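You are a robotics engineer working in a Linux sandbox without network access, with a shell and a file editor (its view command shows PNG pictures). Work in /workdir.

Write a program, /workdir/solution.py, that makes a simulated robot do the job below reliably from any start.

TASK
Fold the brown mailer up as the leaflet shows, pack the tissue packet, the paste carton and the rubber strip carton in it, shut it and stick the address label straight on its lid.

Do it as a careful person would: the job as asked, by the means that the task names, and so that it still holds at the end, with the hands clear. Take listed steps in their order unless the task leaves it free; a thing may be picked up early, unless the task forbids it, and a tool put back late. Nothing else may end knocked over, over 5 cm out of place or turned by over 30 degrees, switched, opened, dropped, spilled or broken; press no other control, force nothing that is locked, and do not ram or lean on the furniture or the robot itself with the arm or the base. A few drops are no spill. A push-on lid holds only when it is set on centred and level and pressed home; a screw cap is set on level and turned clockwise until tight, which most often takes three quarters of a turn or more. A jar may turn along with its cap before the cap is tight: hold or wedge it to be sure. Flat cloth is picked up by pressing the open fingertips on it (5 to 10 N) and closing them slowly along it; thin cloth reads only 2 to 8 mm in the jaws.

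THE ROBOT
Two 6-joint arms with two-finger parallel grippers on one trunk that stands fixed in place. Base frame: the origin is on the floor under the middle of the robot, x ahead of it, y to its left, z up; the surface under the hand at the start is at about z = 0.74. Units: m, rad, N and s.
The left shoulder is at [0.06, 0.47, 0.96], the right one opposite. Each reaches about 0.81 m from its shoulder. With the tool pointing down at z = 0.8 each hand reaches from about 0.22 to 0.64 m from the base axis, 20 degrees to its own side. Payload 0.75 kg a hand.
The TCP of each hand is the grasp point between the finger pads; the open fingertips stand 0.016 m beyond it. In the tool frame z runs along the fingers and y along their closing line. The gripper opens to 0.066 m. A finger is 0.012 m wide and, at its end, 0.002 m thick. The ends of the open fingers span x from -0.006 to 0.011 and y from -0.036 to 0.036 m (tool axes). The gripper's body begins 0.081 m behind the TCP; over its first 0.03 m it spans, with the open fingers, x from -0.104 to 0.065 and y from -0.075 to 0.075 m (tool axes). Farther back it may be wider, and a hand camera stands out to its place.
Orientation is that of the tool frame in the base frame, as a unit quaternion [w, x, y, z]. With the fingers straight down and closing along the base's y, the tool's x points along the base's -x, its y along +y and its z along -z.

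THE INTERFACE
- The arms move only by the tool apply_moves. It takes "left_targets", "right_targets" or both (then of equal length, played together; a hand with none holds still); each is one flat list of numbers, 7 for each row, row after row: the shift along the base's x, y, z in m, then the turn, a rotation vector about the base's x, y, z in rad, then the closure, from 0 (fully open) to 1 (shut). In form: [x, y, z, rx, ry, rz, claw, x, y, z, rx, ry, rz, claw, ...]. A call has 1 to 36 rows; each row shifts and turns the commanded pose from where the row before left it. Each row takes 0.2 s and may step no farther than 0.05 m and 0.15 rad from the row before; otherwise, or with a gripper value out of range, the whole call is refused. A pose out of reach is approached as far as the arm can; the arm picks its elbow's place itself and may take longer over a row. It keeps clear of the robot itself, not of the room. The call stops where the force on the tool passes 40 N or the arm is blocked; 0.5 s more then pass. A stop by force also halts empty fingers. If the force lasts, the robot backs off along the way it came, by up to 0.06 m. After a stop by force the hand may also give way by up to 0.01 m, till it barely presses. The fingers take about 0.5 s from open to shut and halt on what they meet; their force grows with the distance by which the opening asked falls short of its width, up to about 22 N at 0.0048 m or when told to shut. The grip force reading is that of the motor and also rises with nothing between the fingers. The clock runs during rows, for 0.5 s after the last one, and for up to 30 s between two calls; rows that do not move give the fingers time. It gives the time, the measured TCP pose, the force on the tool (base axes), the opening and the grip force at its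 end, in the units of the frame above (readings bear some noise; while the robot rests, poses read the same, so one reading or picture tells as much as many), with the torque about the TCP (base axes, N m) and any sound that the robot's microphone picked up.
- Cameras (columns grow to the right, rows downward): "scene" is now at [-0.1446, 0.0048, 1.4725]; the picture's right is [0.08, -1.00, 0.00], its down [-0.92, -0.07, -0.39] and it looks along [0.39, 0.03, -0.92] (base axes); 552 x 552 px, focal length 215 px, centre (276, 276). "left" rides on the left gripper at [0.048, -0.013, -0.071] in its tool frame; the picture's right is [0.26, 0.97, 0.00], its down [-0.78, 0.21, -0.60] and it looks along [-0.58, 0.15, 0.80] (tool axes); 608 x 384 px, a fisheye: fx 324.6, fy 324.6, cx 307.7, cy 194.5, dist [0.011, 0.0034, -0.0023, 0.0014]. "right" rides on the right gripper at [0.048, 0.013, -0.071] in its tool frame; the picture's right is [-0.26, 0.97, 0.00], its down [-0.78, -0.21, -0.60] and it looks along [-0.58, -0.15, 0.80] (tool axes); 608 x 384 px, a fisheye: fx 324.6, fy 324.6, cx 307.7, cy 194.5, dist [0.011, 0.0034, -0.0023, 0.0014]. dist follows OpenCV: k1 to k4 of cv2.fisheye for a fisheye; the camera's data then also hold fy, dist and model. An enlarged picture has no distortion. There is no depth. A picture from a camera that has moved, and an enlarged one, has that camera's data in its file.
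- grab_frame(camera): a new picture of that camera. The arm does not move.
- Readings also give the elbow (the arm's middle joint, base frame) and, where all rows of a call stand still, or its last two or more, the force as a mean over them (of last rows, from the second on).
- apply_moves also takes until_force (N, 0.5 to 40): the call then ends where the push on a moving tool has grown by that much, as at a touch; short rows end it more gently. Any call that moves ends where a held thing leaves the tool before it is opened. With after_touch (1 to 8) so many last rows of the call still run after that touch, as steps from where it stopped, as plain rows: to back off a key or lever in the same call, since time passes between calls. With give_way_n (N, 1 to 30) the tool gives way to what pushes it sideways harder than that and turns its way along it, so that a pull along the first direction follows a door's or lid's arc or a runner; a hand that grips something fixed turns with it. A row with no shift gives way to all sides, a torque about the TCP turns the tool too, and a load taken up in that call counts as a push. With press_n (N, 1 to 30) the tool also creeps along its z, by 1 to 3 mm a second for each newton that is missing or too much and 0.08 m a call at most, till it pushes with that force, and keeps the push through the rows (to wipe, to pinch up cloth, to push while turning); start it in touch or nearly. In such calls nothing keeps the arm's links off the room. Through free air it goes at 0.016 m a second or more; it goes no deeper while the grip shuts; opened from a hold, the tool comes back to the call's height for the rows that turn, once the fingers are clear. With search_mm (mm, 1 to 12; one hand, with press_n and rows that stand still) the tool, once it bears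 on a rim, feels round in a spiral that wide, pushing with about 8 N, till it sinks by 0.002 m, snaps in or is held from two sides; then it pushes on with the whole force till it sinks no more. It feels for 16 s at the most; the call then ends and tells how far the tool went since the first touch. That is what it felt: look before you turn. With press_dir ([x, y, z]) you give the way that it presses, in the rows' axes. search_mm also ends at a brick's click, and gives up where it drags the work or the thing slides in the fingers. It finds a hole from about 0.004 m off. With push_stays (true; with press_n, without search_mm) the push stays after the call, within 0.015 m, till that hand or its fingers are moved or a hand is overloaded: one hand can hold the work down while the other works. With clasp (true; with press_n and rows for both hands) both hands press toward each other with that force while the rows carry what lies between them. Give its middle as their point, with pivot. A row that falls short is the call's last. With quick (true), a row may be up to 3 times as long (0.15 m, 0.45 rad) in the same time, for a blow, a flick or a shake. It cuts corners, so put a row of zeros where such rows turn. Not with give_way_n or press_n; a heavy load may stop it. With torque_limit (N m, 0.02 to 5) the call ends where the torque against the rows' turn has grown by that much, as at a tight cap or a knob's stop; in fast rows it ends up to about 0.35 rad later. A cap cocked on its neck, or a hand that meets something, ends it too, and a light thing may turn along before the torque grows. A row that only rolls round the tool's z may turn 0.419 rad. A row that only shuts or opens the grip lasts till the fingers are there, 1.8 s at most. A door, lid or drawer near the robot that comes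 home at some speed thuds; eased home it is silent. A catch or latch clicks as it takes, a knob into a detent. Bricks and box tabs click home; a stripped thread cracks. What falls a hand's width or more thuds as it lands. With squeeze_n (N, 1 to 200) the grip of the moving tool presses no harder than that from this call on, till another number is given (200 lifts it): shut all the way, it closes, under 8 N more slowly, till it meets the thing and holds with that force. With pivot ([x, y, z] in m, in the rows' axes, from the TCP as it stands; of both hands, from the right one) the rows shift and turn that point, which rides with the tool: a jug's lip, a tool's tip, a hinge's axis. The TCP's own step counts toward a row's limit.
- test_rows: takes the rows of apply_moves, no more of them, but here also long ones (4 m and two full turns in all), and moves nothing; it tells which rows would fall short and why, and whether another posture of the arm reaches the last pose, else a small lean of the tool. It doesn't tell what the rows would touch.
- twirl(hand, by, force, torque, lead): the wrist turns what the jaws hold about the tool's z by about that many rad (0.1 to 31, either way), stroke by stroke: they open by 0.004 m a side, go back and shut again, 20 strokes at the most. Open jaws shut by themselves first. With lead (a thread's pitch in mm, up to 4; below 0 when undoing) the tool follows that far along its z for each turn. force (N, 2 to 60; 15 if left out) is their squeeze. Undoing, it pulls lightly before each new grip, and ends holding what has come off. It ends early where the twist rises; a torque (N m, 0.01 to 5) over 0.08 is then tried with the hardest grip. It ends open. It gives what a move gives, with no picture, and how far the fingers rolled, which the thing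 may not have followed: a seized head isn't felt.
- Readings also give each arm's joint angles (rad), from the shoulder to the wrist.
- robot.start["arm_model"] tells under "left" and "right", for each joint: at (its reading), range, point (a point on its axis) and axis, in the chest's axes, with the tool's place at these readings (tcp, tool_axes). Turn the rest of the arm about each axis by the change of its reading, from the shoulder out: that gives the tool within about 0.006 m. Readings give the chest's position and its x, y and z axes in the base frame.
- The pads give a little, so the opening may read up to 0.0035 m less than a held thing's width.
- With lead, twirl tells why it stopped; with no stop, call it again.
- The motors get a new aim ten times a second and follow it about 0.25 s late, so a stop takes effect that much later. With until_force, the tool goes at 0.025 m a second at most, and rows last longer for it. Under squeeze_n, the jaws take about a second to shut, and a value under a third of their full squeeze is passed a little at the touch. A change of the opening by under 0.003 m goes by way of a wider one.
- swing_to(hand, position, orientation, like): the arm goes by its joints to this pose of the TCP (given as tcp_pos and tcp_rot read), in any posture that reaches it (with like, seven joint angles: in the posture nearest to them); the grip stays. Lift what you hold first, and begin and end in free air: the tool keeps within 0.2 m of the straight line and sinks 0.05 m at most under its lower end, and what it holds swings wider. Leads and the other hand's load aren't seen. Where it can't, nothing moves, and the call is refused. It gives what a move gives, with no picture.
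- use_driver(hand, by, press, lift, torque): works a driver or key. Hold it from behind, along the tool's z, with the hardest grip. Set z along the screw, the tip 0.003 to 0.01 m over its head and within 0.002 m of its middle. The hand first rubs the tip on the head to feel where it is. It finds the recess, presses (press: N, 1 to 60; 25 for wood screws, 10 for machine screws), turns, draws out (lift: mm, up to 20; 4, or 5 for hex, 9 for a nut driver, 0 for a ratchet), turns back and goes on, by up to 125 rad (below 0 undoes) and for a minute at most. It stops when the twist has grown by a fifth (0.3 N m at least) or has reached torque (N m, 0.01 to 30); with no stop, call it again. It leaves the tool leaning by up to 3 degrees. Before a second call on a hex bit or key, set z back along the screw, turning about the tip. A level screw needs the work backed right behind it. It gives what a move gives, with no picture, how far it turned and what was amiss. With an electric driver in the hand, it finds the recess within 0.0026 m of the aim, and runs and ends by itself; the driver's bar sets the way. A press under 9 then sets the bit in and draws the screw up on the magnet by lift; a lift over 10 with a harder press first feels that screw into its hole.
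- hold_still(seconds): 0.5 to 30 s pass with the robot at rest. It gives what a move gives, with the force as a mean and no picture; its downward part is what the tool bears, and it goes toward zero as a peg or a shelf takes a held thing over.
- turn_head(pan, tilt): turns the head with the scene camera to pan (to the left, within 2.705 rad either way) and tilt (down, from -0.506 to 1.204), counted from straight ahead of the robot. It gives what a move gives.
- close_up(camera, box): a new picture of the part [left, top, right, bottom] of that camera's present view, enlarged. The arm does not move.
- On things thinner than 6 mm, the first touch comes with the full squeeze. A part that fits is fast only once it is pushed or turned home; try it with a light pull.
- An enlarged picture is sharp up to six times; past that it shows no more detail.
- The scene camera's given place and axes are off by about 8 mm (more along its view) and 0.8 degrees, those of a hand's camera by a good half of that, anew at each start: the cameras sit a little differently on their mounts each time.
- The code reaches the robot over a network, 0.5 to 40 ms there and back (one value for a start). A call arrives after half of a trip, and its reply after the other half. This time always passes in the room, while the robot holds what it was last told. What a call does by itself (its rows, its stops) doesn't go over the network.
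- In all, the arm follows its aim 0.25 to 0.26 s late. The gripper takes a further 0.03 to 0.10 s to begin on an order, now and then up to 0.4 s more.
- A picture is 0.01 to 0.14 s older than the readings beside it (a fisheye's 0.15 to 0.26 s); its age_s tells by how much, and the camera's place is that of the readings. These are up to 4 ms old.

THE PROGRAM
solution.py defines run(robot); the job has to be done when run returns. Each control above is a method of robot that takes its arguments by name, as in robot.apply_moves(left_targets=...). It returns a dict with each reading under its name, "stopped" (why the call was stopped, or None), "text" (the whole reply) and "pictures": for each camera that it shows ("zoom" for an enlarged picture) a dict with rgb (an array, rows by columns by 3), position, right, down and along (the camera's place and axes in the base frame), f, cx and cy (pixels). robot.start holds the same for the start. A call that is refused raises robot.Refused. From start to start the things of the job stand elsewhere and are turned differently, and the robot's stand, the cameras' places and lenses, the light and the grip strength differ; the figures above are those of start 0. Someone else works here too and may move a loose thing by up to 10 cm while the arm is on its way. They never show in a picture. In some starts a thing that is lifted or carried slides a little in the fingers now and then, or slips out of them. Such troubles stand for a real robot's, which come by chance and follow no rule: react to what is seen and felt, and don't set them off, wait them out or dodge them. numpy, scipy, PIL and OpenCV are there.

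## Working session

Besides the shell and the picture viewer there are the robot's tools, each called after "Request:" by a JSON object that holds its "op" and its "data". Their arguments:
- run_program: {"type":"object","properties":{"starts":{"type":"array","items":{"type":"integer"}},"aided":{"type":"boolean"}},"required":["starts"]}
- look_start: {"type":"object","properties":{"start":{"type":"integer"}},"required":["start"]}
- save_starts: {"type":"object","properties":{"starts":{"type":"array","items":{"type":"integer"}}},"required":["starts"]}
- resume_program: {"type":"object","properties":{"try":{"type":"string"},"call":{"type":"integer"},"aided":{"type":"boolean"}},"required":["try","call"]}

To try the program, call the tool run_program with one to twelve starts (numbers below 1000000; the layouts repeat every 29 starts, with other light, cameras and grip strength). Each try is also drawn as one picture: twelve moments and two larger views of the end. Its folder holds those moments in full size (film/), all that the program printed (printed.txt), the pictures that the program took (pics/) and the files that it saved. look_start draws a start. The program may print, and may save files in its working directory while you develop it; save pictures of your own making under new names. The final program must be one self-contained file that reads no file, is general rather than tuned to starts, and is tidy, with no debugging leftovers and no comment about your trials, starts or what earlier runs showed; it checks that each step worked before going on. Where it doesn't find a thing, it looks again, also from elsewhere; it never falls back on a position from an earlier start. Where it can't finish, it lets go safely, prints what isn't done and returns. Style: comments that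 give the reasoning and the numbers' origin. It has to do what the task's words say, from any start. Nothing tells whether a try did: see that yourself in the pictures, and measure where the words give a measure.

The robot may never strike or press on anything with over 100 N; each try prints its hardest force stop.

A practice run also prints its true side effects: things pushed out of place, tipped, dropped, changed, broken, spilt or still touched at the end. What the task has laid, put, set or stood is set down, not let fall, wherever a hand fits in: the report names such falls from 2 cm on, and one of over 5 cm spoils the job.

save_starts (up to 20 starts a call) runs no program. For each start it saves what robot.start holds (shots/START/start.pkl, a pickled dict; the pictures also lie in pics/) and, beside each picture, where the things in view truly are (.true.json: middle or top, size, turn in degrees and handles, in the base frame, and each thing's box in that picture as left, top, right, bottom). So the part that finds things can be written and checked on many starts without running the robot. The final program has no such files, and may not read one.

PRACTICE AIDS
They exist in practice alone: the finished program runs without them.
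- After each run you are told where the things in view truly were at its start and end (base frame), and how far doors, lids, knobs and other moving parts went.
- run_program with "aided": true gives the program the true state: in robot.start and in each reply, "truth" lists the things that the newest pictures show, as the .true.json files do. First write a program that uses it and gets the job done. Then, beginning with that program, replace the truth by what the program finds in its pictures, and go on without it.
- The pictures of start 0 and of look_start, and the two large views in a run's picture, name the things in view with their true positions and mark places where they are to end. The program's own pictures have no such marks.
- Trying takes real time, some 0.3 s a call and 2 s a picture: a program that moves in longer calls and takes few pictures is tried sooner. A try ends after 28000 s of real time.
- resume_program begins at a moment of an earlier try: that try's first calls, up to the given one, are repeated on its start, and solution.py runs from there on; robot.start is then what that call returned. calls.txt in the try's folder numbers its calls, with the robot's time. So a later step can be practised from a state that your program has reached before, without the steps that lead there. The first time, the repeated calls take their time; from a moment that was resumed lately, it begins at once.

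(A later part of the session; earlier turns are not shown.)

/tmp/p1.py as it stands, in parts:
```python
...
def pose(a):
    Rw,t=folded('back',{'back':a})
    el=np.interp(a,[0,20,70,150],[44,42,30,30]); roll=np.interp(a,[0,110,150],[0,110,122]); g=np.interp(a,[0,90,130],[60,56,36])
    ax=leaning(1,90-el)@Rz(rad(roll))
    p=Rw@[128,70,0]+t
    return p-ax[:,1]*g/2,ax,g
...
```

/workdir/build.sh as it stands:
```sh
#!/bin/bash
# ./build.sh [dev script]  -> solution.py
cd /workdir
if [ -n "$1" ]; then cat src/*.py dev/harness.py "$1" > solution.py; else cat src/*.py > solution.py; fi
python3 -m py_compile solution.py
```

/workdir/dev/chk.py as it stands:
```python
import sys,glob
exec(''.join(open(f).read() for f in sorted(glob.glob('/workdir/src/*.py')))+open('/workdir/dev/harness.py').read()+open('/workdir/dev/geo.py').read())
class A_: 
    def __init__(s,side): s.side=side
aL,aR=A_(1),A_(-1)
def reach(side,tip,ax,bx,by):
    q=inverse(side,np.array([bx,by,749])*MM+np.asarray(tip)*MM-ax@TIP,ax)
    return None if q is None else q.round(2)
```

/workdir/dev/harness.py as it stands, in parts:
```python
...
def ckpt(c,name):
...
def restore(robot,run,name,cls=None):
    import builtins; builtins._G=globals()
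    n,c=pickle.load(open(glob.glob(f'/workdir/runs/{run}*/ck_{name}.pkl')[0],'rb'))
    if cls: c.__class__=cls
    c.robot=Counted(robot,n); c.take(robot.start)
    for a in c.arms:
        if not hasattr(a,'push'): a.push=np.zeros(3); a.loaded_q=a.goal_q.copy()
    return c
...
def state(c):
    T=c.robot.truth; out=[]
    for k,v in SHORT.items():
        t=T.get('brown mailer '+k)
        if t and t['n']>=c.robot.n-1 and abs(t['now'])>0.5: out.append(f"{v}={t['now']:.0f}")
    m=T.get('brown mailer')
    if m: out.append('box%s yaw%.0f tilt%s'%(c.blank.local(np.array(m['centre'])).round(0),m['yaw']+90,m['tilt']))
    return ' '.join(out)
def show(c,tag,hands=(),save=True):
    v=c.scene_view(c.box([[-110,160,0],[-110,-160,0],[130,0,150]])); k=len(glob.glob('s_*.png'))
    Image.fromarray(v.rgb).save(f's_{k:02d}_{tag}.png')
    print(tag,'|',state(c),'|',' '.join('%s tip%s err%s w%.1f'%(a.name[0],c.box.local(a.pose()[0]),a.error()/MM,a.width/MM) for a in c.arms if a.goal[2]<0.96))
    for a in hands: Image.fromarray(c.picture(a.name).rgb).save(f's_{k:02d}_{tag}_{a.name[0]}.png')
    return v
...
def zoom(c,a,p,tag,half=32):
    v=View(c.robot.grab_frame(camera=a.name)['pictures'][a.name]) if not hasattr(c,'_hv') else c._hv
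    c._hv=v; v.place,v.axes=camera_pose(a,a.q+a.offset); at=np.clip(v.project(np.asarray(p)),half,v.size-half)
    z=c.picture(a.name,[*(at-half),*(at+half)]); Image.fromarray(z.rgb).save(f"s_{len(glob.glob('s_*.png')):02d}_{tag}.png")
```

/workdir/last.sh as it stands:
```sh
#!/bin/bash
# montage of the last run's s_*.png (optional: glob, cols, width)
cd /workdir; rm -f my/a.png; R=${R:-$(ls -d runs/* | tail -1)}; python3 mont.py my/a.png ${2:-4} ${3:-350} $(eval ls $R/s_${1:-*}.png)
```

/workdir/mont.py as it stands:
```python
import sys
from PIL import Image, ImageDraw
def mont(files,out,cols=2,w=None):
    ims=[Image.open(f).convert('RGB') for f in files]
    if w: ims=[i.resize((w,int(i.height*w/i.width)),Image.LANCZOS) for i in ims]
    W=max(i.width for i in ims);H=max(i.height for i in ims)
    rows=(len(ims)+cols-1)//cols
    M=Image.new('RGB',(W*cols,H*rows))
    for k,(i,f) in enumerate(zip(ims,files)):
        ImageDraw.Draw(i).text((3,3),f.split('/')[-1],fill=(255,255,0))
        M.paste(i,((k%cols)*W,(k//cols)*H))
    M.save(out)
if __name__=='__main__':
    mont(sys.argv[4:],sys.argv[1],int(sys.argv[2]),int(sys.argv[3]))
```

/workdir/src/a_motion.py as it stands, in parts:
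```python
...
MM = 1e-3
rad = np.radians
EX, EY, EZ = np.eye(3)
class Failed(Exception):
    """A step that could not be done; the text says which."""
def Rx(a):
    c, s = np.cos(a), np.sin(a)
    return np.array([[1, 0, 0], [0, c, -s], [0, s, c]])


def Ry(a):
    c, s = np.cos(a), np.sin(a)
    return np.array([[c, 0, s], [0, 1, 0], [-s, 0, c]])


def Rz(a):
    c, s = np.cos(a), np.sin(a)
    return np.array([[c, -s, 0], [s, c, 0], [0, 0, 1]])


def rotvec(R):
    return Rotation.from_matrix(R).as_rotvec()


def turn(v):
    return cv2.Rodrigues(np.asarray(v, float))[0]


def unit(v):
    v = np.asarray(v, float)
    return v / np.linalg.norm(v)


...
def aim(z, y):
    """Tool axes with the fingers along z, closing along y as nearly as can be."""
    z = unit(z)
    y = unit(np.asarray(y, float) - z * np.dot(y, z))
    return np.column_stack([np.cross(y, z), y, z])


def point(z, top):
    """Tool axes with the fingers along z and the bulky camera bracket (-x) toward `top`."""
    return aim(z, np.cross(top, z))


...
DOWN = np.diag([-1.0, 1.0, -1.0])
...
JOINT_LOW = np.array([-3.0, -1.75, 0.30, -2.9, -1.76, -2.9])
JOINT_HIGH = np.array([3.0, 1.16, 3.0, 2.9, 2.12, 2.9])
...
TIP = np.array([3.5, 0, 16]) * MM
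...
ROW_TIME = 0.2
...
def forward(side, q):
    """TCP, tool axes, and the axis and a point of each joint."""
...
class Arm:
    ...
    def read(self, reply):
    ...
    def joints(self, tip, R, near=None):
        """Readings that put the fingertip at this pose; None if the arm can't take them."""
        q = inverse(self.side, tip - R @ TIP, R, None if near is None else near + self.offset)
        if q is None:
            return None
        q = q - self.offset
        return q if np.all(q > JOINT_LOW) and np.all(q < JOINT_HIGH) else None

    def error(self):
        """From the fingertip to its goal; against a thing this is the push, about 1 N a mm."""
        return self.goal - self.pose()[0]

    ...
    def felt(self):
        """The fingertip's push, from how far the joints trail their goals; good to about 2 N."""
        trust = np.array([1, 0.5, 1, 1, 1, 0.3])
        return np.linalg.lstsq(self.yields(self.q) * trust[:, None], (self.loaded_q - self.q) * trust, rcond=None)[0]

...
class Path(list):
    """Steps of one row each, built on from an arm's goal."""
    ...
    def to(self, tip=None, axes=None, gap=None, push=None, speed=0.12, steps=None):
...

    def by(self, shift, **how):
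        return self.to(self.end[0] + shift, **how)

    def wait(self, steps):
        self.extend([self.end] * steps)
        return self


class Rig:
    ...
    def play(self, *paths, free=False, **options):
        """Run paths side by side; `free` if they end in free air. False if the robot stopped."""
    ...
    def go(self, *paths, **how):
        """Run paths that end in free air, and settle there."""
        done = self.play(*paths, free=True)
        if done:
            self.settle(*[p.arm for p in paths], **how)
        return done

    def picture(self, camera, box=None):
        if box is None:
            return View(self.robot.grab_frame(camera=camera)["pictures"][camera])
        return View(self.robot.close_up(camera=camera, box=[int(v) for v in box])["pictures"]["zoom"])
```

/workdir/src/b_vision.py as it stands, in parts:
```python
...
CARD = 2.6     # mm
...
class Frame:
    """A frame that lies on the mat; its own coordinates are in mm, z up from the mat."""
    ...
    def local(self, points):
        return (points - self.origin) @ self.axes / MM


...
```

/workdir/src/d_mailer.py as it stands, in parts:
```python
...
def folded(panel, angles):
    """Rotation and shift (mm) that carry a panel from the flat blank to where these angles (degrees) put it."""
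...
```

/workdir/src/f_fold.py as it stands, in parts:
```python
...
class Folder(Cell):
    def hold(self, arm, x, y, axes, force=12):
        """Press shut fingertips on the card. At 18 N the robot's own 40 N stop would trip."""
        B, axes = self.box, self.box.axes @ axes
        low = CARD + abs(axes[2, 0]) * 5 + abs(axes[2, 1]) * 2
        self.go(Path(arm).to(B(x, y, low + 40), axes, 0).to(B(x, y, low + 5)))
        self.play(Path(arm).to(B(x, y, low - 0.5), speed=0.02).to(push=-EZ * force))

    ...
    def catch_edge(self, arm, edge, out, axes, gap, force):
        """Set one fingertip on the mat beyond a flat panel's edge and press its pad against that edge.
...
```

View /workdir/start0/pics/000_scene.png

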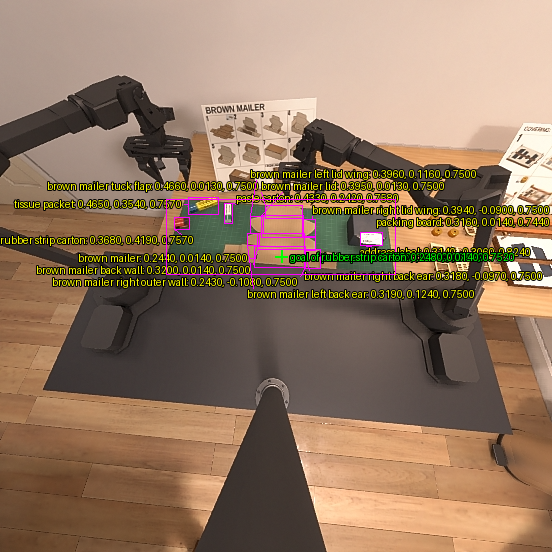

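```bash
cd /workdir; cat > dev/e5.py <<'EOF'
def side_on(s,az,p):
    return point([np.cos(rad(p))*np.sin(rad(az)),-s*np.cos(rad(p))*np.cos(rad(az)),-np.sin(rad(p))],EZ)
def crease(c,arm,panel,edge,out,top,follow,force=5.5,gap=0.034,lean=9,tag=''):
    self=c
    B, out = self.box, unit([*out, 0])
    axes = max((aim(-EZ - out * np.tan(rad(lean)), out * k) for k in (1, -1)), key=lambda R: -R[1, 0] * arm.side - R[0, 0])
    met, finger = self.catch_edge(arm, (*edge, 0), out, axes, gap, force)
    print(tag,'met',B.local(met),'d',(B.local(met)-[*edge,0])@out,'felt',arm.felt(),'w',arm.width,state(c))
    zoom(c,arm,met,tag+'met',45)
    path = Path(arm).to(met - finger, push=B.axes @ out * -force, steps=3)
    for k,angle in enumerate(np.linspace(0, top, 19)[1:]):
        R, t = folded(panel, {panel: angle})
        spin = B.axes @ turn(rotvec(R) * follow) @ B.axes.T
        path.to(met + B.axes @ (R @ [*edge, 0] + t - [*edge, 0]) * MM - spin @ finger, spin @ B.axes @ axes,
                push=B.axes @ R @ (EZ * min(angle / 15, 1.5) - out * force), steps=1)
        if k%3==2:
            c.play(path); path=Path(arm); print('  ',round(angle),B.local(arm.pose()[0]+spin@finger),arm.felt(),state(c))
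    self.play(path.wait(12))
    self.play(Path(arm).by(B.axes @ R @ out * 0.012, push=0, speed=0.04).by(EZ*0.02), free=True); print('rest',state(c))
def run(robot):
    c=restore(robot,'008','cal',Folder); L,R=c.left,c.right; B=c.box
    a,h=R,L; s=a.side
    c.hold(h,140,20,side_on(-s,45,45),11)
    crease(c,a,a.name+' wing',(126.5,115*s),(-0.68,0.73*s),38,0.35,tag='slope')
    crease(c,a,a.name+' wing',(160,130.7*s),(0,s),38,0.6,tag='end')
EOF
./build.sh dev/e5.py
```

```text
(no output)
```

Request:
{"op": "resume_program", "data": {"try": "008_start13", "call": 34, "aided": true}}

```text
start 13: the program ran to its end; ended at 115 s after 38 calls; force stops 0; side effects: parcel lid is still touched; picture: runs/032_start13/film.png
truly, at the start (base frame, m): brown mailer middle [0.341, -0.026, 0.75], turned -90.0 degrees; tissue packet middle [0.413, 0.273, 0.757], turned 120.0 degrees; brown mailer inside top [0.345, -0.026, 0.752], turned -90.0 degrees; paste carton middle [0.302, 0.379, 0.758], turned -155.0 degrees; rubber strip carton middle [0.531, 0.151, 0.757], turned -98.0 degrees; address label middle [0.411, -0.346, 0.824], turned -90.0 degrees; brown mailer right outer wall middle [0.34, -0.148, 0.75], turned to 0.0 degrees (shut 90.0, open 0.0); brown mailer right back ear middle [0.415, -0.137, 0.75], turned to 0.0 degrees (shut 90.0, open 0.0); brown mailer right wall top middle [0.339, -0.181, 0.75], turned to -0.0 degrees (shut 90.0, open 0.0); brown mailer right front ear middle [0.265, -0.136, 0.75], turned to -0.0 degrees (shut 90.0, open 0.0); brown mailer back wall middle [0.417, -0.026, 0.75], turned to -0.0 degrees (shut 90.0, open 0.0); brown mailer front wall middle [0.264, -0.025, 0.75], turned to 0.0 degrees (shut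 90.0, open 0.0); packing board middle [0.413, -0.026, 0.744], turned -90.0 degrees; brown mailer right inner wall middle [0.339, -0.212, 0.75], turned to -0.0 degrees (shut 90.0, open 0.0); brown mailer left inner wall middle [0.342, 0.16, 0.75], turned to -0.0 degrees (shut 90.0, open 0.0); brown mailer left wall top middle [0.342, 0.129, 0.75], turned to -0.0 degrees (shut 90.0, open 0.0)
truly, at the end (base frame, m): brown mailer middle [0.342, -0.027, 0.751], turned -90.0 degrees; tissue packet middle [0.413, 0.273, 0.757], turned 120.0 degrees; brown mailer inside top [0.346, -0.027, 0.752], turned -90.0 degrees; paste carton middle [0.302, 0.379, 0.758], turned -155.0 degrees; address label middle [0.411, -0.346, 0.824], turned -90.0 degrees; brown mailer lid middle [0.493, -0.027, 0.75], turned to 0.1 degrees (shut 90.0, open 0.0); brown mailer right lid wing middle [0.493, -0.128, 0.759], turned to 25.4 degrees (shut 90.0, open 0.0); brown mailer back wall middle [0.418, -0.027, 0.75], turned to -0.1 degrees (shut 90.0, open 0.0); packing board middle [0.413, -0.026, 0.744], turned -90.0 degrees; brown mailer left lid wing middle [0.493, 0.076, 0.751], turned to 0.4 degrees (shut 90.0, open 0.0); brown mailer tuck flap middle [0.564, -0.027, 0.75], turned to 0.1 degrees (shut 90.0, open 0.0); brown mailer left back ear middle [0.417, 0.084, 0.751], turned to 0.2 degrees (shut 90.0, open 0.0); brown mailer right back ear middle [0.417, -0.137, 0.751], turned to 0.2 degrees (shut 90.0, open 0.0); brown mailer left outer wall middle [0.342, 0.096, 0.75], turned to 0.0 degrees (shut 90.0, open 0.0); brown mailer right outer wall middle [0.342, -0.149, 0.751], turned to -0.0 degrees (shut 90.0, open 0.0); brown mailer right wall top middle [0.342, -0.182, 0.751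], turned to 0.0 degrees (shut 90.0, open 0.0)
truly, parts that move: brown mailer right outer wall turns from 90 (shut) to 0 (open) degrees: 0 at the start, 0 to 0 on the way, -0 at the end; brown mailer right back ear turns from 90 (shut) to 0 (open) degrees: 0 at the start, 0 to 0.2 on the way, 0.2 at the end; brown mailer right wall top turns from 90 (shut) to 0 (open) degrees: -0 at the start, -0 to -0 on the way, 0 at the end; brown mailer right front ear turns from 90 (shut) to 0 (open) degrees: -0 at the start, -0 to -0 on the way, -0 at the end; brown mailer back wall turns from 90 (shut) to 0 (open) degrees: -0 at the start, -0.1 to -0 on the way, -0.1 at the end; brown mailer front wall turns from 90 (shut) to 0 (open) degrees: 0 at the start, 0 to 0 on the way, 0 at the end; brown mailer right inner wall turns from 90 (shut) to 0 (open) degrees: -0 at the start, -0 to -0 on the way, -0 at the end; brown mailer left inner wall turns from 90 (shut) to 0 (open) degrees: -0 at the start, -0 to -0 on the way, -0 at the end
slope met [ 128.4 -113.7   -0.4] d -2.244955815522972 felt [ 5.3  5.4 -6.5] w 0.0357 box[-3.  5.  2.] yaw0 tilt0
   6 [ 129.  -113.6    4.1] [ 3.8  4.4 -0.5] rw=7 box[-3.  5.  2.] yaw0 tilt0
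   13 [ 128.9 -113.     7.9] [ 3.8  4.2 -0.5] rw=13 box[-3.  4.  2.] yaw0 tilt0
   19 [ 129.4 -111.8   12.3] [ 3.4  4.  -0.6] rw=20 box[-3.  4.  2.] yaw0 tilt0
   25 [ 129.9 -110.4   15.5] [ 2.4  3.3 -0. ] rw=26 box[-3.  4.  2.] yaw0 tilt0
   32 [ 130.8 -104.2   22.1] [ 1.5  1.1 -1. ] rw=8 box[-3.  4.  2.] yaw0 tilt0
   38 [ 130.4 -102.8   23.6] [ 0.9  1.  -0.8] rw=8 box[-3.  4.  2.] yaw0 tilt0
rest rw=8 box[-3.  4.  2.] yaw0 tilt0
end met [ 162.1 -128.1   -0.6] d -2.62595081306614 felt [ 2.6  7.3 -7.4] w 0.0357 rw=8 box[-3.  4.  1.] yaw0 tilt0
   6 [ 162.7 -126.9    7.2] [ 1.4  5.7 -2.2] rw=17 box[-2.  4.  2.] yaw0 tilt0
   13 [ 162.7 -125.7   12.3] [ 0.7  4.9 -1.6] rw=23 box[-2.  4.  2.] yaw0 tilt0
   19 [ 162.8 -123.2   17.9] [-0.   4.6 -1.4] rw=31 box[-2.  4.  2.] yaw0 tilt0
   25 [ 162.8 -120.8   22.7] [-1.4  3.5 -0.6] rw=38 box[-2.  4.  2.] yaw0 tilt0
   32 [ 162.7 -117.8   26.9] [-2.3  2.2  0. ] rw=44 box[-2.  4.  2.] yaw0 tilt0
   38 [ 162.1 -114.8   30.3] [-1.9  2.3 -0.8] rw=50 box[-2.  4.  2.] yaw0 tilt0
rest rw=25 box[-2.  4.  2.] yaw0 tilt0
```

```bash
cd /workdir; cat > src/f_fold.py <<'EOF'


# ---------------------------------------------------------------- folding

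def leaning(side, out, toward=0, roll=0):
    """Tool axes with the hand leaning `out` to that side and `toward` the robot, rolled first (degrees)."""
    return Rx(rad(-out * side)) @ Ry(rad(-toward)) @ Rz(rad(roll * side)) @ DOWN


def side_on(side, ahead, pitch):
    """Tool axes from that side, bracket up: pointing inward, `ahead` of that and `pitch` down (degrees)."""
    a, p = rad(ahead), rad(pitch)
    return point([np.cos(p) * np.sin(a), -side * np.cos(p) * np.cos(a), -np.sin(p)], EZ)


def corner_drop(axes):
    """How far (mm) the lowest corner of a 10 by 2 mm fingertip lies under its middle."""
    return abs(axes[2, 0]) * 5 + abs(axes[2, 1]) * 2


def finger(axes, gap, toward):
    """From the point between the fingertips to the inner edge of the one that lies more `toward`."""
    return axes[:, 1] * gap / 2 * np.sign(axes[:, 1] @ toward)


class Folder(Cell):

    def hold(self, arm, x, y, axes, force=11):
        """Press shut fingertips on the card. At 18 N the robot's own 40 N stop would trip."""
        B, axes = self.box, self.box.axes @ axes
        low = CARD + corner_drop(axes)
        self.go(Path(arm).to(B(x, y, low + 40), axes, 0).to(B(x, y, low + 5)))
        self.play(Path(arm).to(B(x, y, low - 0.5), speed=0.02).to(push=-EZ * force))

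    def let_go(self, arm, back=0.04):
        self.play(Path(arm).to(push=0).by(-arm.goal_axes[:, 2] * back, speed=0.06), free=True)

    def catch_edge(self, arm, edge, out, axes, gap, force):
        """Set one fingertip on the mat beyond a flat panel's edge and press its pad against that edge.

        It must meet the edge while it still bears on the mat, or it rides over the thin card.
        Gives the place where it met the edge.
        """
        B, out = self.box, np.asarray(out, float)
        axes, inward = B.axes @ axes, -B.axes @ out
        outer = finger(axes, gap, -inward)
        start = B(np.asarray(edge) + out * 7 + EZ * corner_drop(axes)) - outer
        self.go(Path(arm).to(start + EZ * 0.03, axes, gap).to(start + EZ * 0.006))
        self.play(Path(arm).to(start - EZ * MM, speed=0.015).to(push=-EZ * 4))
        start[2] = arm.pose()[0][2]
        self.play(Path(arm).to(start + inward * 0.011, push=inward * 2 - EZ * 5, speed=0.012))
        self.play(Path(arm).to([*(arm.pose()[0] + inward * 0.5 * MM)[:2], start[2]], push=inward * force - EZ * 5, steps=4))
        return arm.pose()[0] + outer, outer

    def crease_flat_panel(self, arm, panel, edge, out, axes, top, follow, force=5.5, gap=0.034):
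        """Bend a flat panel up by its edge to `top` degrees, so that a finger fits under it afterward.

        Only the pad grips the card's edge, and only while it is within 30 degrees of square to it,
        so the hand turns by `follow` of the panel's angle.
        """
        B, out = self.box, unit([*out, 0])
        met, outer = self.catch_edge(arm, (*edge, 0), out, axes, gap, force)
        path = Path(arm).to(met - outer, push=B.axes @ out * -force, steps=3)
        for angle in np.linspace(0, top, 19)[1:]:
            R, t = folded(panel, {panel: angle})
            spin = B.axes @ turn(rotvec(R) * follow) @ B.axes.T
            path.to(met + B.axes @ (R @ [*edge, 0] + t - [*edge, 0]) * MM - spin @ outer, spin @ B.axes @ axes,
                    push=B.axes @ R @ (EZ * min(angle / 15, 1.5) - out * force), steps=1)
        self.play(path.wait(8))
        self.play(Path(arm).by(B.axes @ R @ out * 0.012, push=0, speed=0.04), free=True)
EOF
cat > dev/e4.py <<'EOF'
def run(robot):
    c=restore(robot,'008','cal',Folder); L,R=c.left,c.right; B=c.box
    a,h=R,L; s=a.side
    c.hold(h,140,20,side_on(-s,45,45),11)
    c.crease_flat_panel(a,a.name+' wing',(160,130.7*s),(0,s),leaning(s,9,30),42,0.55); print(state(c))
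    c.let_go(h,0.02)
    c.hold(h,20,0,side_on(-s,45,45),11)
    g=0.06; X=150
    fing=lambda ax,g: ax[:,1]*g/2*s
    ax=B.axes@leaning(s,47)
    c.go(Path(a).by([0,0,0.02]).to(B(X,142*s,30)-fing(ax,g),ax,g).to(B(X,135*s,8)-fing(ax,g)))
    c.play(Path(a).to(B(X,135*s,0)-fing(ax,g),speed=0.015).to(push=-EZ*3))
    P=lambda: B.local(a.pose()[0]+fing(a.pose()[1],a.width))
    z0=P()[2]; print('mat',P(),a.felt())
    for y in(110,90,70):
        c.play(Path(a).to(B(X-(135-y)*0.25,y*s,z0)-fing(ax,g),push=-EZ*2-EY*1.5*s,speed=0.02)); print(y,P(),a.felt(),state(c))
    X=134
    show(c,'in')
    ckpt(c,'fork')
    for b in range(5,101,5):
        Rw,t=folded('back',{'back':b})
        ax=B.axes@leaning(s,90-np.interp(b,[0,20,70],[43,42,30]))@Rz(rad(b*s))
        c.play(Path(a).to(B(Rw@[X-4*b/100,70*s,0]+t)-fing(ax,g),ax,push=B.axes@Rw@EZ*min(3,b/8),steps=2))
        if b%10==0: print(b,P(),'F',(B.axes@Rw).T@a.felt(),state(c))
        if b in(40,100): show(c,str(b))
    ckpt(c,'up')
EOF
./build.sh dev/e4.py
```

```text
(no output)
```

Request:
{"op": "resume_program", "data": {"try": "008_start13", "call": 34, "aided": true}}

```text
start 13: the program ran to its end; ended at 137 s after 52 calls; force stops 0; side effects: parcel is still touched; parcel lid is still touched; parcel flap is still touched; parcel left dust is still touched; picture: runs/033_start13/film.png
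truly, at the start (base frame, m): brown mailer middle [0.341, -0.026, 0.75], turned -90.0 degrees; tissue packet middle [0.413, 0.273, 0.757], turned 120.0 degrees; brown mailer inside top [0.345, -0.026, 0.752], turned -90.0 degrees; paste carton middle [0.302, 0.379, 0.758], turned -155.0 degrees; rubber strip carton middle [0.531, 0.151, 0.757], turned -98.0 degrees; address label middle [0.411, -0.346, 0.824], turned -90.0 degrees; brown mailer right outer wall middle [0.34, -0.148, 0.75], turned to 0.0 degrees (shut 90.0, open 0.0); brown mailer right back ear middle [0.415, -0.137, 0.75], turned to 0.0 degrees (shut 90.0, open 0.0); brown mailer right wall top middle [0.339, -0.181, 0.75], turned to -0.0 degrees (shut 90.0, open 0.0); brown mailer right front ear middle [0.265, -0.136, 0.75], turned to -0.0 degrees (shut 90.0, open 0.0); brown mailer back wall middle [0.417, -0.026, 0.75], turned to -0.0 degrees (shut 90.0, open 0.0); brown mailer front wall middle [0.264, -0.025, 0.75], turned to 0.0 degrees (shut 90.0, open 0.0); packing board middle [0.413, -0.026, 0.744], turned -90.0 degrees; brown mailer right inner wall middle [0.339, -0.212, 0.75], turned to -0.0 degrees (shut 90.0, open 0.0); brown mailer left inner wall middle [0.342, 0.16, 0.75], turned to -0.0 degrees (shut 90.0, open 0.0); brown mailer left wall top middle [0.342, 0.129, 0.75], turned to -0.0 degrees (shut 90.0, open 0.0)
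truly, at the end (base frame, m): brown mailer middle [0.341, -0.027, 0.75], turned -90.0 degrees; tissue packet middle [0.413, 0.272, 0.757], turned 120.0 degrees; brown mailer inside top [0.345, -0.027, 0.752], turned -90.0 degrees; paste carton middle [0.302, 0.379, 0.758], turned -155.0 degrees; rubber strip carton middle [0.531, 0.151, 0.757], turned -98.0 degrees; address label middle [0.411, -0.347, 0.824], turned -90.0 degrees; brown mailer right lid wing middle [0.369, -0.128, 0.853], turned to 21.3 degrees (shut 90.0, open 0.0); brown mailer back wall middle [0.385, -0.027, 0.779], turned to 97.3 degrees (shut 90.0, open 0.0); packing board middle [0.413, -0.027, 0.744], turned -90.0 degrees; brown mailer right back ear middle [0.384, -0.137, 0.778], turned to 0.1 degrees (shut 90.0, open 0.0); brown mailer lid middle [0.377, -0.027, 0.854], turned to -2.5 degrees (shut 90.0, open 0.0); brown mailer front wall middle [0.265, -0.026, 0.751], turned to 0.0 degrees (shut 90.0, open 0.0); brown mailer right outer wall middle [0.34, -0.149, 0.75], turned to 0.0 degrees (shut 90.0, open 0.0); brown mailer left back ear middle [0.386, 0.084, 0.778], turned to 0.2 degrees (shut 90.0, open 0.0); brown mailer right wall top middle [0.339, -0.181, 0.751], turned to -0.0 degrees (shut 90.0, open 0.0); brown mailer left outer wall middle [0.342, 0.096, 0.751], turned to 0.0 degrees (shut 90.0, open 0.0)
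truly, parts that move: brown mailer right outer wall turns from 90 (shut) to 0 (open) degrees: 0 at the start, 0 to 0 on the way, 0 at the end; brown mailer right back ear turns from 90 (shut) to 0 (open) degrees: 0 at the start, 0 to 0.2 on the way, 0.1 at the end; brown mailer right wall top turns from 90 (shut) to 0 (open) degrees: -0 at the start, -0 to -0 on the way, -0 at the end; brown mailer right front ear turns from 90 (shut) to 0 (open) degrees: -0 at the start, -0 to -0 on the way, -0 at the end; brown mailer back wall turns from 90 (shut) to 0 (open) degrees: -0 at the start, -0 to 97.3 on the way, 97.3 at the end; brown mailer front wall turns from 90 (shut) to 0 (open) degrees: 0 at the start, 0 to 0 on the way, 0 at the end; brown mailer right inner wall turns from 90 (shut) to 0 (open) degrees: -0 at the start, -0 to -0 on the way, -0 at the end; brown mailer left inner wall turns from 90 (shut) to 0 (open) degrees: -0 at the start, -0 to -0 on the way, -0 at the end
rw=20 box[-3.  5.  2.] yaw0 tilt0
mat [ 150.3 -132.6    0.7] [-1.6 -2.2 -1.8]
110 [ 143.8 -108.6    0.9] [-0.4  0.6 -1.5] rw=20 box[-3.  5.  1.] yaw0 tilt0
90 [141.  -91.1   0.8] [-0.7  2.  -1.6] B=1 rw=32 box[-3.  5.  1.] yaw0 tilt0
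70 [139.2 -75.    0.9] [-1.2  3.8 -3.4] B=5 rw=38 box[-3.  5.  1.] yaw0 tilt0
in | B=5 rw=38 box[-3.  5.  1.] yaw0 tilt0 | l tip[20.6  1.5  4. ] err[-0.6 -1.5  1.6] w0.1 r tip[139.3 -54.5  22.8] err[-5.5  5.1 -0.2] w60.0
CKPT fork call 63 t=105.1
10 [133.2 -74.2  11.1] F [0.5 2.5 0.3] B=12 Lid=2 rw=36 box[-3.  5.  1.] yaw0 tilt0
20 [128.3 -73.6  26.2] F [-0.   1.9  1. ] B=22 Lid=3 rw=33 box[-3.  5.  1.] yaw0 tilt0
30 [122.6 -72.6  38.9] F [0.2 1.8 2.2] B=31 Lid=4 rw=28 box[-3.  5.  1.] yaw0 tilt0
40 [114.  -72.   50.8] F [ 0.3 -0.   4.6] B=40 Lid=4 rw=22 box[-3.  5.  1.] yaw0 tilt0
40 | B=40 Lid=4 rw=22 box[-3.  5.  1.] yaw0 tilt0 | l tip[20.5  1.5  4.2] err[-0.5 -1.5  1.4] w0.1 r tip[ 94.7 -57.7  69.3] err[-0.6  1.6  3.8] w60.7
50 [102.6 -71.3  62.6] F [-0.7 -0.4  3.3] B=51 Lid=4 rw=21 box[-3.  5.  1.] yaw0 tilt0
60 [ 89.5 -71.1  71.6] F [-0.1 -0.9  3.7] B=62 Lid=4 rw=21 box[-3.  5.  1.] yaw0 tilt0
70 [ 76.1 -69.8  78.4] F [-0.2 -2.3  4.2] B=72 Lid=4 rw=21 box[-3.  5.  1.] yaw0 tilt0
80 [ 62.7 -69.6  81.6] F [ 1.2 -4.4  5.9] B=80 Lid=4 rw=21 box[-3.  5.  1.] yaw0 tilt0
90 [ 46.7 -69.3  82.9] F [ 4.1 -7.2  6.8] B=91 Lid=4 rw=21 box[-3.  5.  1.] yaw0 tilt0
100 [ 40.2 -70.5  83. ] F [ 5.2 -7.2  8.6] B=97 Lid=-2 rw=21 box[-3.  4.  1.] yaw0 tilt0
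100 | B=97 Lid=-2 rw=21 box[-3.  4.  1.] yaw0 tilt0 | l tip[20.1  1.2  4.2] err[-0.1 -1.2  1.4] w0.1 r tip[  9.5 -72.5  78.4] err[-4.6 -0.  -0.2] w62.1
CKPT up call 86 t=137.2
```

```bash
cd /workdir; ./last.sh '*' 3 450
```

```text
(no output)
```

View /workdir/my/a.png

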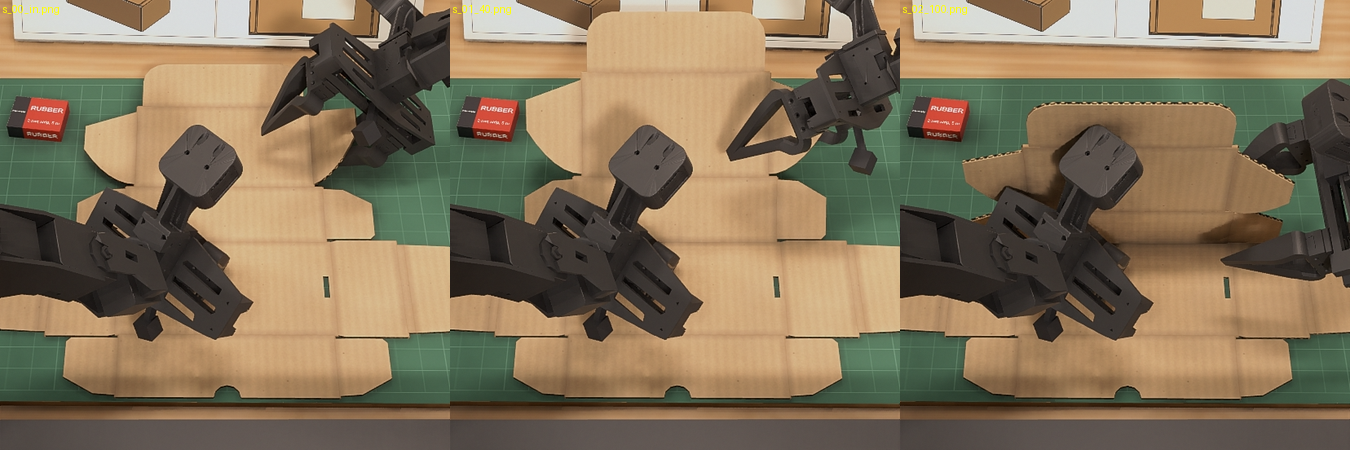

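```bash
cd /workdir; cat >> dev/harness.py <<'EOF'
def tsync(c):
    c.picture('scene'); m=c.robot.truth['brown mailer']
    if not hasattr(c,'truth_off'): c.truth_off=np.array([0.003,-0.005])
    c.box=Frame(*(np.array(m['centre'][:2])+c.truth_off),rad(m['yaw']+90)); return c.box
EOF
cat > dev/e6.py <<'EOF'
def run(robot):
    c=restore(robot,'033','fork',Folder); L,R=c.left,c.right; B=c.box
    a,h=R,L; s=a.side; g=0.06
    def at(b,X=140):
        Rw,t=folded('back',{'back':b})
        ax=B.axes@leaning(s,90-np.interp(b,[0,20,70],[43,42,30]))@Rz(rad(b*s))
        return dict(tip=B(Rw@[X,70*s,0]+t)-ax[:,1]*g/2*s,axes=ax),B.axes@Rw@EZ
    p=Path(a)
    for b in range(5,81,5):
        k,n=at(b); p.to(**k,push=n*min(3,b/8),steps=2)
    c.play(p.wait(15)); print(state(c))
    p=Path(a)
    for b in range(75,29,-5):
        k,n=at(b); p.to(**k,push=0,steps=1)
    c.play(p.by(EY*0.08*s)); print('rest',state(c))
    c.play(Path(h).to(push=-EZ*5)); print(B.local(h.pose()[0]),h.felt())
    for i in range(2):
        c.play(Path(h).by(EX*0.018,push=-EZ*5+EX*3,speed=0.03)); print(B.local(h.pose()[0]),h.felt(),state(c))
    c.let_go(h); B=tsync(c)
    ckpt(c,'half')
    c.hold(h,0,143,side_on(-s,0,50),11)
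    D=150
    def peg(b,y=45,off=6):
        Rw,t=folded('back',{'back':b}); return B(Rw@[47.5+D,y*s,-off]+t),B.axes@Rw@EZ
    ax=B.axes@side_on(s,0,20)
    c.go(Path(a).to(peg(36,160,20)[0],ax,0).to(peg(36,45,20)[0])); print(state(c))
    for b in range(45,156,5):
        t,n=peg(b); c.play(Path(a).to(t,push=n*2*min(1,(b-40)/30),steps=2))
        if b%15==0: print(b,B.local(a.pose()[0]),a.felt(),state(c))
        if b in(90,150): show(c,str(b))
    c.play(Path(a).wait(25)); print(state(c))
    p=Path(a)
    for b in range(150,69,-5): p.to(peg(b)[0],push=0,steps=1)
    c.play(p.by(EY*0.1*s)); show(c,'rest')
    ckpt(c,'back')
EOF
./build.sh dev/e6.py
```

```text
(no output)
```

Request:
{"op": "resume_program", "data": {"try": "033_start13", "call": 63, "aided": true}}

```text
start 13: the program crashed; ended at 130 s after 9 calls; force stops 0; side effects: none; picture: runs/034_start13/film.png
truly, at the start (base frame, m): brown mailer middle [0.341, -0.026, 0.75], turned -90.0 degrees; tissue packet middle [0.413, 0.273, 0.757], turned 120.0 degrees; brown mailer inside top [0.345, -0.026, 0.752], turned -90.0 degrees; paste carton middle [0.302, 0.379, 0.758], turned -155.0 degrees; rubber strip carton middle [0.531, 0.151, 0.757], turned -98.0 degrees; address label middle [0.411, -0.346, 0.824], turned -90.0 degrees; brown mailer right outer wall middle [0.34, -0.148, 0.75], turned to 0.0 degrees (shut 90.0, open 0.0); brown mailer right back ear middle [0.415, -0.137, 0.75], turned to 0.0 degrees (shut 90.0, open 0.0); brown mailer right wall top middle [0.339, -0.181, 0.75], turned to -0.0 degrees (shut 90.0, open 0.0); brown mailer right front ear middle [0.265, -0.136, 0.75], turned to -0.0 degrees (shut 90.0, open 0.0); brown mailer back wall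 middle [0.417, -0.026, 0.75], turned to -0.0 degrees (shut 90.0, open 0.0); brown mailer front wall middle [0.264, -0.025, 0.75], turned to 0.0 degrees (shut 90.0, open 0.0); packing board middle [0.413, -0.026, 0.744], turned -90.0 degrees; brown mailer right inner wall middle [0.339, -0.212, 0.75], turned to -0.0 degrees (shut 90.0, open 0.0); brown mailer left inner wall middle [0.342, 0.16, 0.75], turned to -0.0 degrees (shut 90.0, open 0.0); brown mailer left wall top middle [0.342, 0.129, 0.75], turned to -0.0 degrees (shut 90.0, open 0.0)
truly, at the end (base frame, m): brown mailer middle [0.347, -0.026, 0.75], turned -90.0 degrees; tissue packet middle [0.413, 0.272, 0.757], turned 120.0 degrees; brown mailer inside top [0.351, -0.026, 0.752], turned -90.0 degrees; paste carton middle [0.302, 0.379, 0.758], turned -155.0 degrees; rubber strip carton middle [0.531, 0.151, 0.757], turned -98.0 degrees; address label middle [0.411, -0.347, 0.824], turned -90.0 degrees; brown mailer right lid wing middle [0.469, -0.129, 0.822], turned to 21.2 degrees (shut 90.0, open 0.0); brown mailer back wall middle [0.417, -0.027, 0.769], turned to 39.1 degrees (shut 90.0, open 0.0); packing board middle [0.413, -0.027, 0.744], turned -90.0 degrees; brown mailer right back ear middle [0.415, -0.137, 0.768], turned to 0.1 degrees (shut 90.0, open 0.0); brown mailer left back ear middle [0.417, 0.084, 0.768], turned to 0.2 degrees (shut 90.0, open 0.0); brown mailer left outer wall middle [0.348, 0.096, 0.751], turned to 0.0 degrees (shut 90.0, open 0.0); brown mailer lid middle [0.475, -0.027, 0.816], turned to 0.4 degrees (shut 90.0, open 0.0); brown mailer front wall middle [0.271, -0.026, 0.751], turned to 0.1 degrees (shut 90.0, open 0.0); brown mailer left lid wing middle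 [0.476, 0.076, 0.816], turned to 0.3 degrees (shut 90.0, open 0.0); brown mailer right wall top middle [0.346, -0.181, 0.751], turned to -0.0 degrees (shut 90.0, open 0.0)
truly, parts that move: brown mailer right outer wall turns from 90 (shut) to 0 (open) degrees: 0 at the start, 0 to 0.2 on the way, 0.2 at the end; brown mailer right back ear turns from 90 (shut) to 0 (open) degrees: 0 at the start, 0 to 0.2 on the way, 0.1 at the end; brown mailer right wall top turns from 90 (shut) to 0 (open) degrees: -0 at the start, -0 to -0 on the way, -0 at the end; brown mailer right front ear turns from 90 (shut) to 0 (open) degrees: -0 at the start, -0 to -0 on the way, -0 at the end; brown mailer back wall turns from 90 (shut) to 0 (open) degrees: -0 at the start, -0 to 80.7 on the way, 39.1 at the end; brown mailer front wall turns from 90 (shut) to 0 (open) degrees: 0 at the start, 0 to 0.1 on the way, 0.1 at the end; brown mailer right inner wall turns from 90 (shut) to 0 (open) degrees: -0 at the start, -0 to -0 on the way, -0 at the end; brown mailer left inner wall turns from 90 (shut) to 0 (open) degrees: -0 at the start, -0 to -0 on the way, -0 at the end
B=81 Lid=4 rw=21 box[-3.  4.  1.] yaw0 tilt0
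rest B=41 Lid=1 rw=21 box[-3.  4.  1.] yaw0 tilt0
[19.4  1.1  3.9] [ 2.9 -4.8 -6.9]
[33.4 -1.   4.3] [ 5.2 -0.9 -6.3] B=40 Lid=1 rw=21 box[-1.  4.  1.] yaw0 tilt0
[51.8 -1.9  4.6] [ 9.  -6.5 -8.5] B=39 rw=21 box[3. 4. 1.] yaw0 tilt0
CKPT half call 72 t=129.5
Traceback (most recent call last):
  File "solution.py", line 867, in run
    c.hold(h,0,143,side_on(-s,0,50),11)
    ~~~~~~^^^^^^^^^^^^^^^^^^^^^^^^^^^^^
  File "solution.py", line 738, in hold
    self.go(Path(arm).to(B(x, y, low + 40), axes, 0).to(B(x, y, low + 5)))
    ~~~~~~~^^^^^^^^^^^^^^^^^^^^^^^^^^^^^^^^^^^^^^^^^^^^^^^^^^^^^^^^^^^^^^^
  File "solution.py", line 309, in go
    done = self.play(*paths, free=True)
  File "solution.py", line 283, in play
    rows = path.arm.rows(path[k:k + 33])
  File "solution.py", line 215, in rows
    raise Failed(f"the {self.name} hand can't reach {np.round(tip, 3)}")
<run_path>.Failed: the left hand can't reach [0.4 0.  0.8]
```

```bash
cd /workdir; python3 - <<'EOF'
import re
p='src/a_motion.py'; t=open(p).read()
t=t.replace('''    def error(self):
''','''    def ease(self, tip, R):
        """How well the arm takes this pose (rad to spare): under 0 it can't, from 0.35 on it works well.

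        A straight wrist is to be shunned like a joint's limit: there the rolls swing wildly.
        """
        q = self.joints(tip, R)
        return -1 if q is None else min(q[4], (q - JOINT_LOW).min() + 0.2, (JOINT_HIGH - q).min() + 0.2)

    def choose(self, choices, poses):
        """The first of the choices whose poses(choice) the arm takes well, or else the best."""
        rated = [(min(0.35, *(self.ease(*pose) for pose in poses(choice))), -k) for k, choice in enumerate(choices)]
        return choices[-max(rated)[1]]

    def error(self):
''')
t=t.replace('''    def by(self, shift, **how):
''','''    def swing(self, tip, axes, gap=None, speed=0.15):
        """Like `to`, but the wrist's joints turn evenly, so that it never passes through straight."""
        arm, (p0, R0, g0, _) = self.arm, self.end
        q0, q1 = arm.joints(p0, R0, arm.goal_q), arm.joints(tip, axes)
        if q0 is None or q1 is None:
            raise Failed(f"the {arm.name} hand can't reach {np.round(tip, 3)}")
        n = int(1 + max(np.linalg.norm(tip - p0) / (speed * ROW_TIME), abs(q1 - q0).max() / 0.2,
                        (abs(q1 - q0)[4] + abs((q1 - q0)[[3, 5]].sum()) + abs(q1 - q0)[3] * (q0 + q1)[4] / 2) / 0.14))
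        for k in np.arange(1, n + 1) / n:
            q, p = q0 + (q1 - q0) * k + arm.offset, p0 + (tip - p0) * k
            for _ in range(6):
                tcp, R, about, at = forward(arm.side, q)
                J = np.cross(about[:3], tcp - at[:3]).T
                q[:3] += np.linalg.solve(J.T @ J + 1e-3 * np.eye(3), J.T @ (p - tcp - R @ TIP))
                q[2] = max(q[2], JOINT_LOW[2] + 0.1)
            tcp, R = forward(arm.side, q)[:2]
            self.append((tcp + R @ TIP, R, g0 if gap is None else g0 + (gap - g0) * k, np.zeros(3)))
        self.end = self[-1] = np.array(tip), axes, *self[-1][2:]
        return self

    def by(self, shift, **how):
''')
open(p,'w').write(t)
p='src/f_fold.py'; t=open(p).read()
t=t.replace("self.go(Path(arm).to(B(x, y, low + 40), axes, 0).to(B(x, y, low + 5)))","self.go(Path(arm).swing(B(x, y, low + 40), axes, 0).to(B(x, y, low + 5)))")
t=t.replace("self.go(Path(arm).to(start + EZ * 0.03, axes, gap)","self.go(Path(arm).swing(start + EZ * 0.03, axes, gap)")
open(p,'w').write(t)
EOF
cat >> dev/chk.py <<'EOF'
LAY=[(244,14),(282,-14),(289,-71),(298,25),(341,-78),(340,85),(398,-25),(391,-117),(395,35),(389,76)]
LAY2=[(max(x,365),y) for x,y in LAY[1:2]+LAY[4:]]
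def table(name,side,tip,ax,lay=LAY):
    o=[]
    for bx,by in lay:
        q=reach(side,tip,ax,bx,by); o.append('   --------  ' if q is None else '%4.1f/%4.1f/%4.1f'%(q[3],q[4],q[5])+('!' if q[2]<0.45 else ' '))
    print('%-14s'%name,''.join(o))
EOF
cat > /tmp/p1.py <<'EOF'
exec(open('/workdir/dev/chk.py').read())
print(LAY)
for az,p in((45,45),(70,55),(45,65),(10,50)): table(f'H0 {az},{p}',1,(140,20,4),side_on(1,az,p))
for az,p in((45,45),(70,55),(45,70),(10,50)): table(f'A {az},{p}',1,(15,0,4),side_on(1,az,p))
for o in(9,-14): table(f'wing {o}',-1,(160,-114,4),leaning(-1,o,30))
table('fork0',-1,(140,-50,22),leaning(-1,47))
table('fork40',-1,(95,-57,70),leaning(-1,53)@Rz(rad(-40)))
table('fork80',-1,(33,-65,85),leaning(-1,60)@Rz(rad(-80)))
print(LAY2)
table('B',1,(0,143,4),side_on(1,0,50),LAY2);table('B',1,(0,143,4),side_on(1,-15,50),LAY2)
for b in(36,90,150): table(f'peg{b}',-1,(47+150*np.cos(rad(b)),-45,150*np.sin(rad(b))),side_on(-1,0,20),LAY2)
EOF
python3 /tmp/p1.py
```

```text
[(244, 14), (282, -14), (289, -71), (298, 25), (341, -78), (340, 85), (398, -25), (391, -117), (395, 35), (389, 76)]
H0 45,45        2.5/ 0.2/-2.7  2.2/ 0.1/-2.3  1.2/ 0.2/-1.3  2.8/ 0.2/-2.8  0.5/ 0.2/-0.6 -2.8/ 0.2/ 2.9 -0.0/ 0.2/ 0.0  0.2/ 0.5/-0.2 -1.2/ 0.1/ 1.2 -2.1/ 0.1/ 2.2 
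H0 70,55        1.0/ 0.5/-1.6  0.8/ 0.5/-1.3  0.7/ 0.7/-1.2  0.9/ 0.4/-1.4  0.5/ 0.8/-1.0  0.9/ 0.3/-1.3  0.5/ 0.7/-0.8    --------   0.6/ 0.5/-0.9  0.7/ 0.4/-1.0 
H0 45,65        0.2/ 0.4/-0.3  0.1/ 0.5/-0.2  0.1/ 0.7/-0.3  0.1/ 0.5/-0.1  0.1/ 0.9/-0.2 -0.1/ 0.4/ 0.1 -0.0/ 0.9/ 0.0    --------  -0.1/ 0.7/ 0.1 -0.1/ 0.6/ 0.2 
H0 10,50       -1.4/ 0.4/ 1.9 -1.1/ 0.4/ 1.6 -0.8/ 0.5/ 1.2 -1.2/ 0.5/ 1.7 -0.7/ 0.6/ 1.1 -1.1/ 0.6/ 1.8 -0.7/ 0.7/ 1.2    --------  -0.9/ 0.7/ 1.4 -0.9/ 0.7/ 1.6 
A 45,45         2.1/ 0.4/-2.5  2.0/ 0.3/-2.3  1.5/ 0.3/-1.9  2.3/ 0.3/-2.6  1.4/ 0.3/-1.6  2.8/ 0.4/-2.9  1.7/ 0.2/-1.9  0.8/ 0.3/-1.0  2.6/ 0.2/-2.7  2.9/ 0.3/-3.0 
A 70,55         1.0/ 0.6/-1.9  0.9/ 0.6/-1.7  0.8/ 0.7/-1.5  1.1/ 0.5/-1.8  0.7/ 0.8/-1.3  1.3/ 0.4/-1.9  0.7/ 0.6/-1.3  0.5/ 0.9/-1.1  0.9/ 0.5/-1.5  1.1/ 0.4/-1.6 
A 45,70         0.3/ 0.5/-0.7  0.2/ 0.6/-0.6  0.2/ 0.7/-0.5  0.2/ 0.5/-0.5  0.1/ 0.8/-0.4  0.1/ 0.4/-0.3  0.1/ 0.7/-0.2    --------   0.1/ 0.6/-0.2  0.1/ 0.5/-0.1 
A 10,50        -2.1/ 0.2/ 2.4 -1.7/ 0.2/ 2.0 -1.1/ 0.2/ 1.3 -1.8/ 0.3/ 2.1 -0.9/ 0.3/ 1.2 -1.7/ 0.4/ 2.2 -1.0/ 0.4/ 1.4 -0.6/ 0.5/ 0.9 -1.2/ 0.4/ 1.8 -1.4/ 0.4/ 2.0 
wing 9         -0.9/ 0.4/ 1.8 -0.9/ 0.4/ 1.7 -1.1/ 0.3/ 1.8 -0.8/ 0.5/ 1.5 -0.8/ 0.3/ 1.4 -0.5/ 0.6/ 1.3 -0.5/ 0.4/ 1.1 -0.5/ 0.2/ 1.0 -0.5/ 0.6/ 1.1 -0.4/ 0.7/ 1.1 
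wing -14       -0.7/ 0.9/ 1.5 -0.8/ 0.9/ 1.4 -0.9/ 0.8/ 1.4 -0.7/ 1.0/ 1.3 -0.8/ 0.8/ 1.3 -0.6/ 1.2/ 1.1 -0.7/ 0.9/ 1.1 -0.8/ 0.7/ 1.1 -0.6/ 1.1/ 1.0    --------  
fork0           1.5/ 0.6/-0.5  1.3/ 0.7/-0.5  1.3/ 0.7/-0.6  1.2/ 0.7/-0.3  1.2/ 0.8/-0.5  1.0/ 0.7/ 0.0  1.0/ 0.9/-0.2  1.1/ 0.9/-0.4  0.9/ 0.9/ 0.0  0.9/ 0.9/ 0.2 
fork40          1.7/ 0.6/-1.4  1.6/ 0.7/-1.4  1.5/ 0.8/-1.5  1.5/ 0.7/-1.2  1.4/ 0.8/-1.3  1.3/ 0.7/-0.9  1.2/ 0.9/-1.1  1.2/ 0.9/-1.3  1.2/ 0.8/-0.9  1.1/ 0.8/-0.8 
fork80          2.1/ 0.7/-2.5  1.9/ 0.8/-2.4  1.8/ 0.9/-2.5  1.9/ 0.7/-2.3  1.6/ 0.9/-2.3  1.7/ 0.7/-2.1  1.5/ 0.9/-2.1  1.4/ 1.0/-2.2  1.6/ 0.8/-2.0  1.6/ 0.7/-1.9 
[(365, -14), (365, -78), (365, 85), (398, -25), (391, -117), (395, 35), (389, 76)]
B              -1.4/ 0.6/ 2.2 -1.4/ 0.5/ 2.0 -1.4/ 0.7/ 2.5 -1.3/ 0.6/ 2.1 -1.2/ 0.5/ 1.8 -1.3/ 0.7/ 2.3 -1.3/ 0.7/ 2.4 
B              -1.1/ 0.8/ 2.2 -1.1/ 0.7/ 2.0 -1.1/ 0.8/ 2.4 -1.0/ 0.8/ 2.1 -1.0/ 0.8/ 1.8 -1.0/ 0.8/ 2.2 -1.0/ 0.8/ 2.3 
peg36           1.5/ 1.0/-2.1  1.5/ 1.1/-2.2  1.5/ 0.9/-1.9  1.4/ 1.1/-2.0  1.4/ 1.2/-2.2  1.4/ 1.0/-1.9  1.4/ 1.0/-1.8 
peg90           1.7/ 0.9/-2.3  1.6/ 1.1/-2.4  1.7/ 0.8/-2.2  1.6/ 1.0/-2.2  1.5/ 1.1/-2.4  1.6/ 0.9/-2.2  1.7/ 0.8/-2.1 
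peg150          2.2/ 1.0/-2.9  2.1/ 1.1/-2.9  2.3/ 0.8/-2.7  2.1/ 1.0/-2.8  1.9/ 1.1/-2.9  2.2/ 0.9/-2.7  2.2/ 0.8/-2.7 
```

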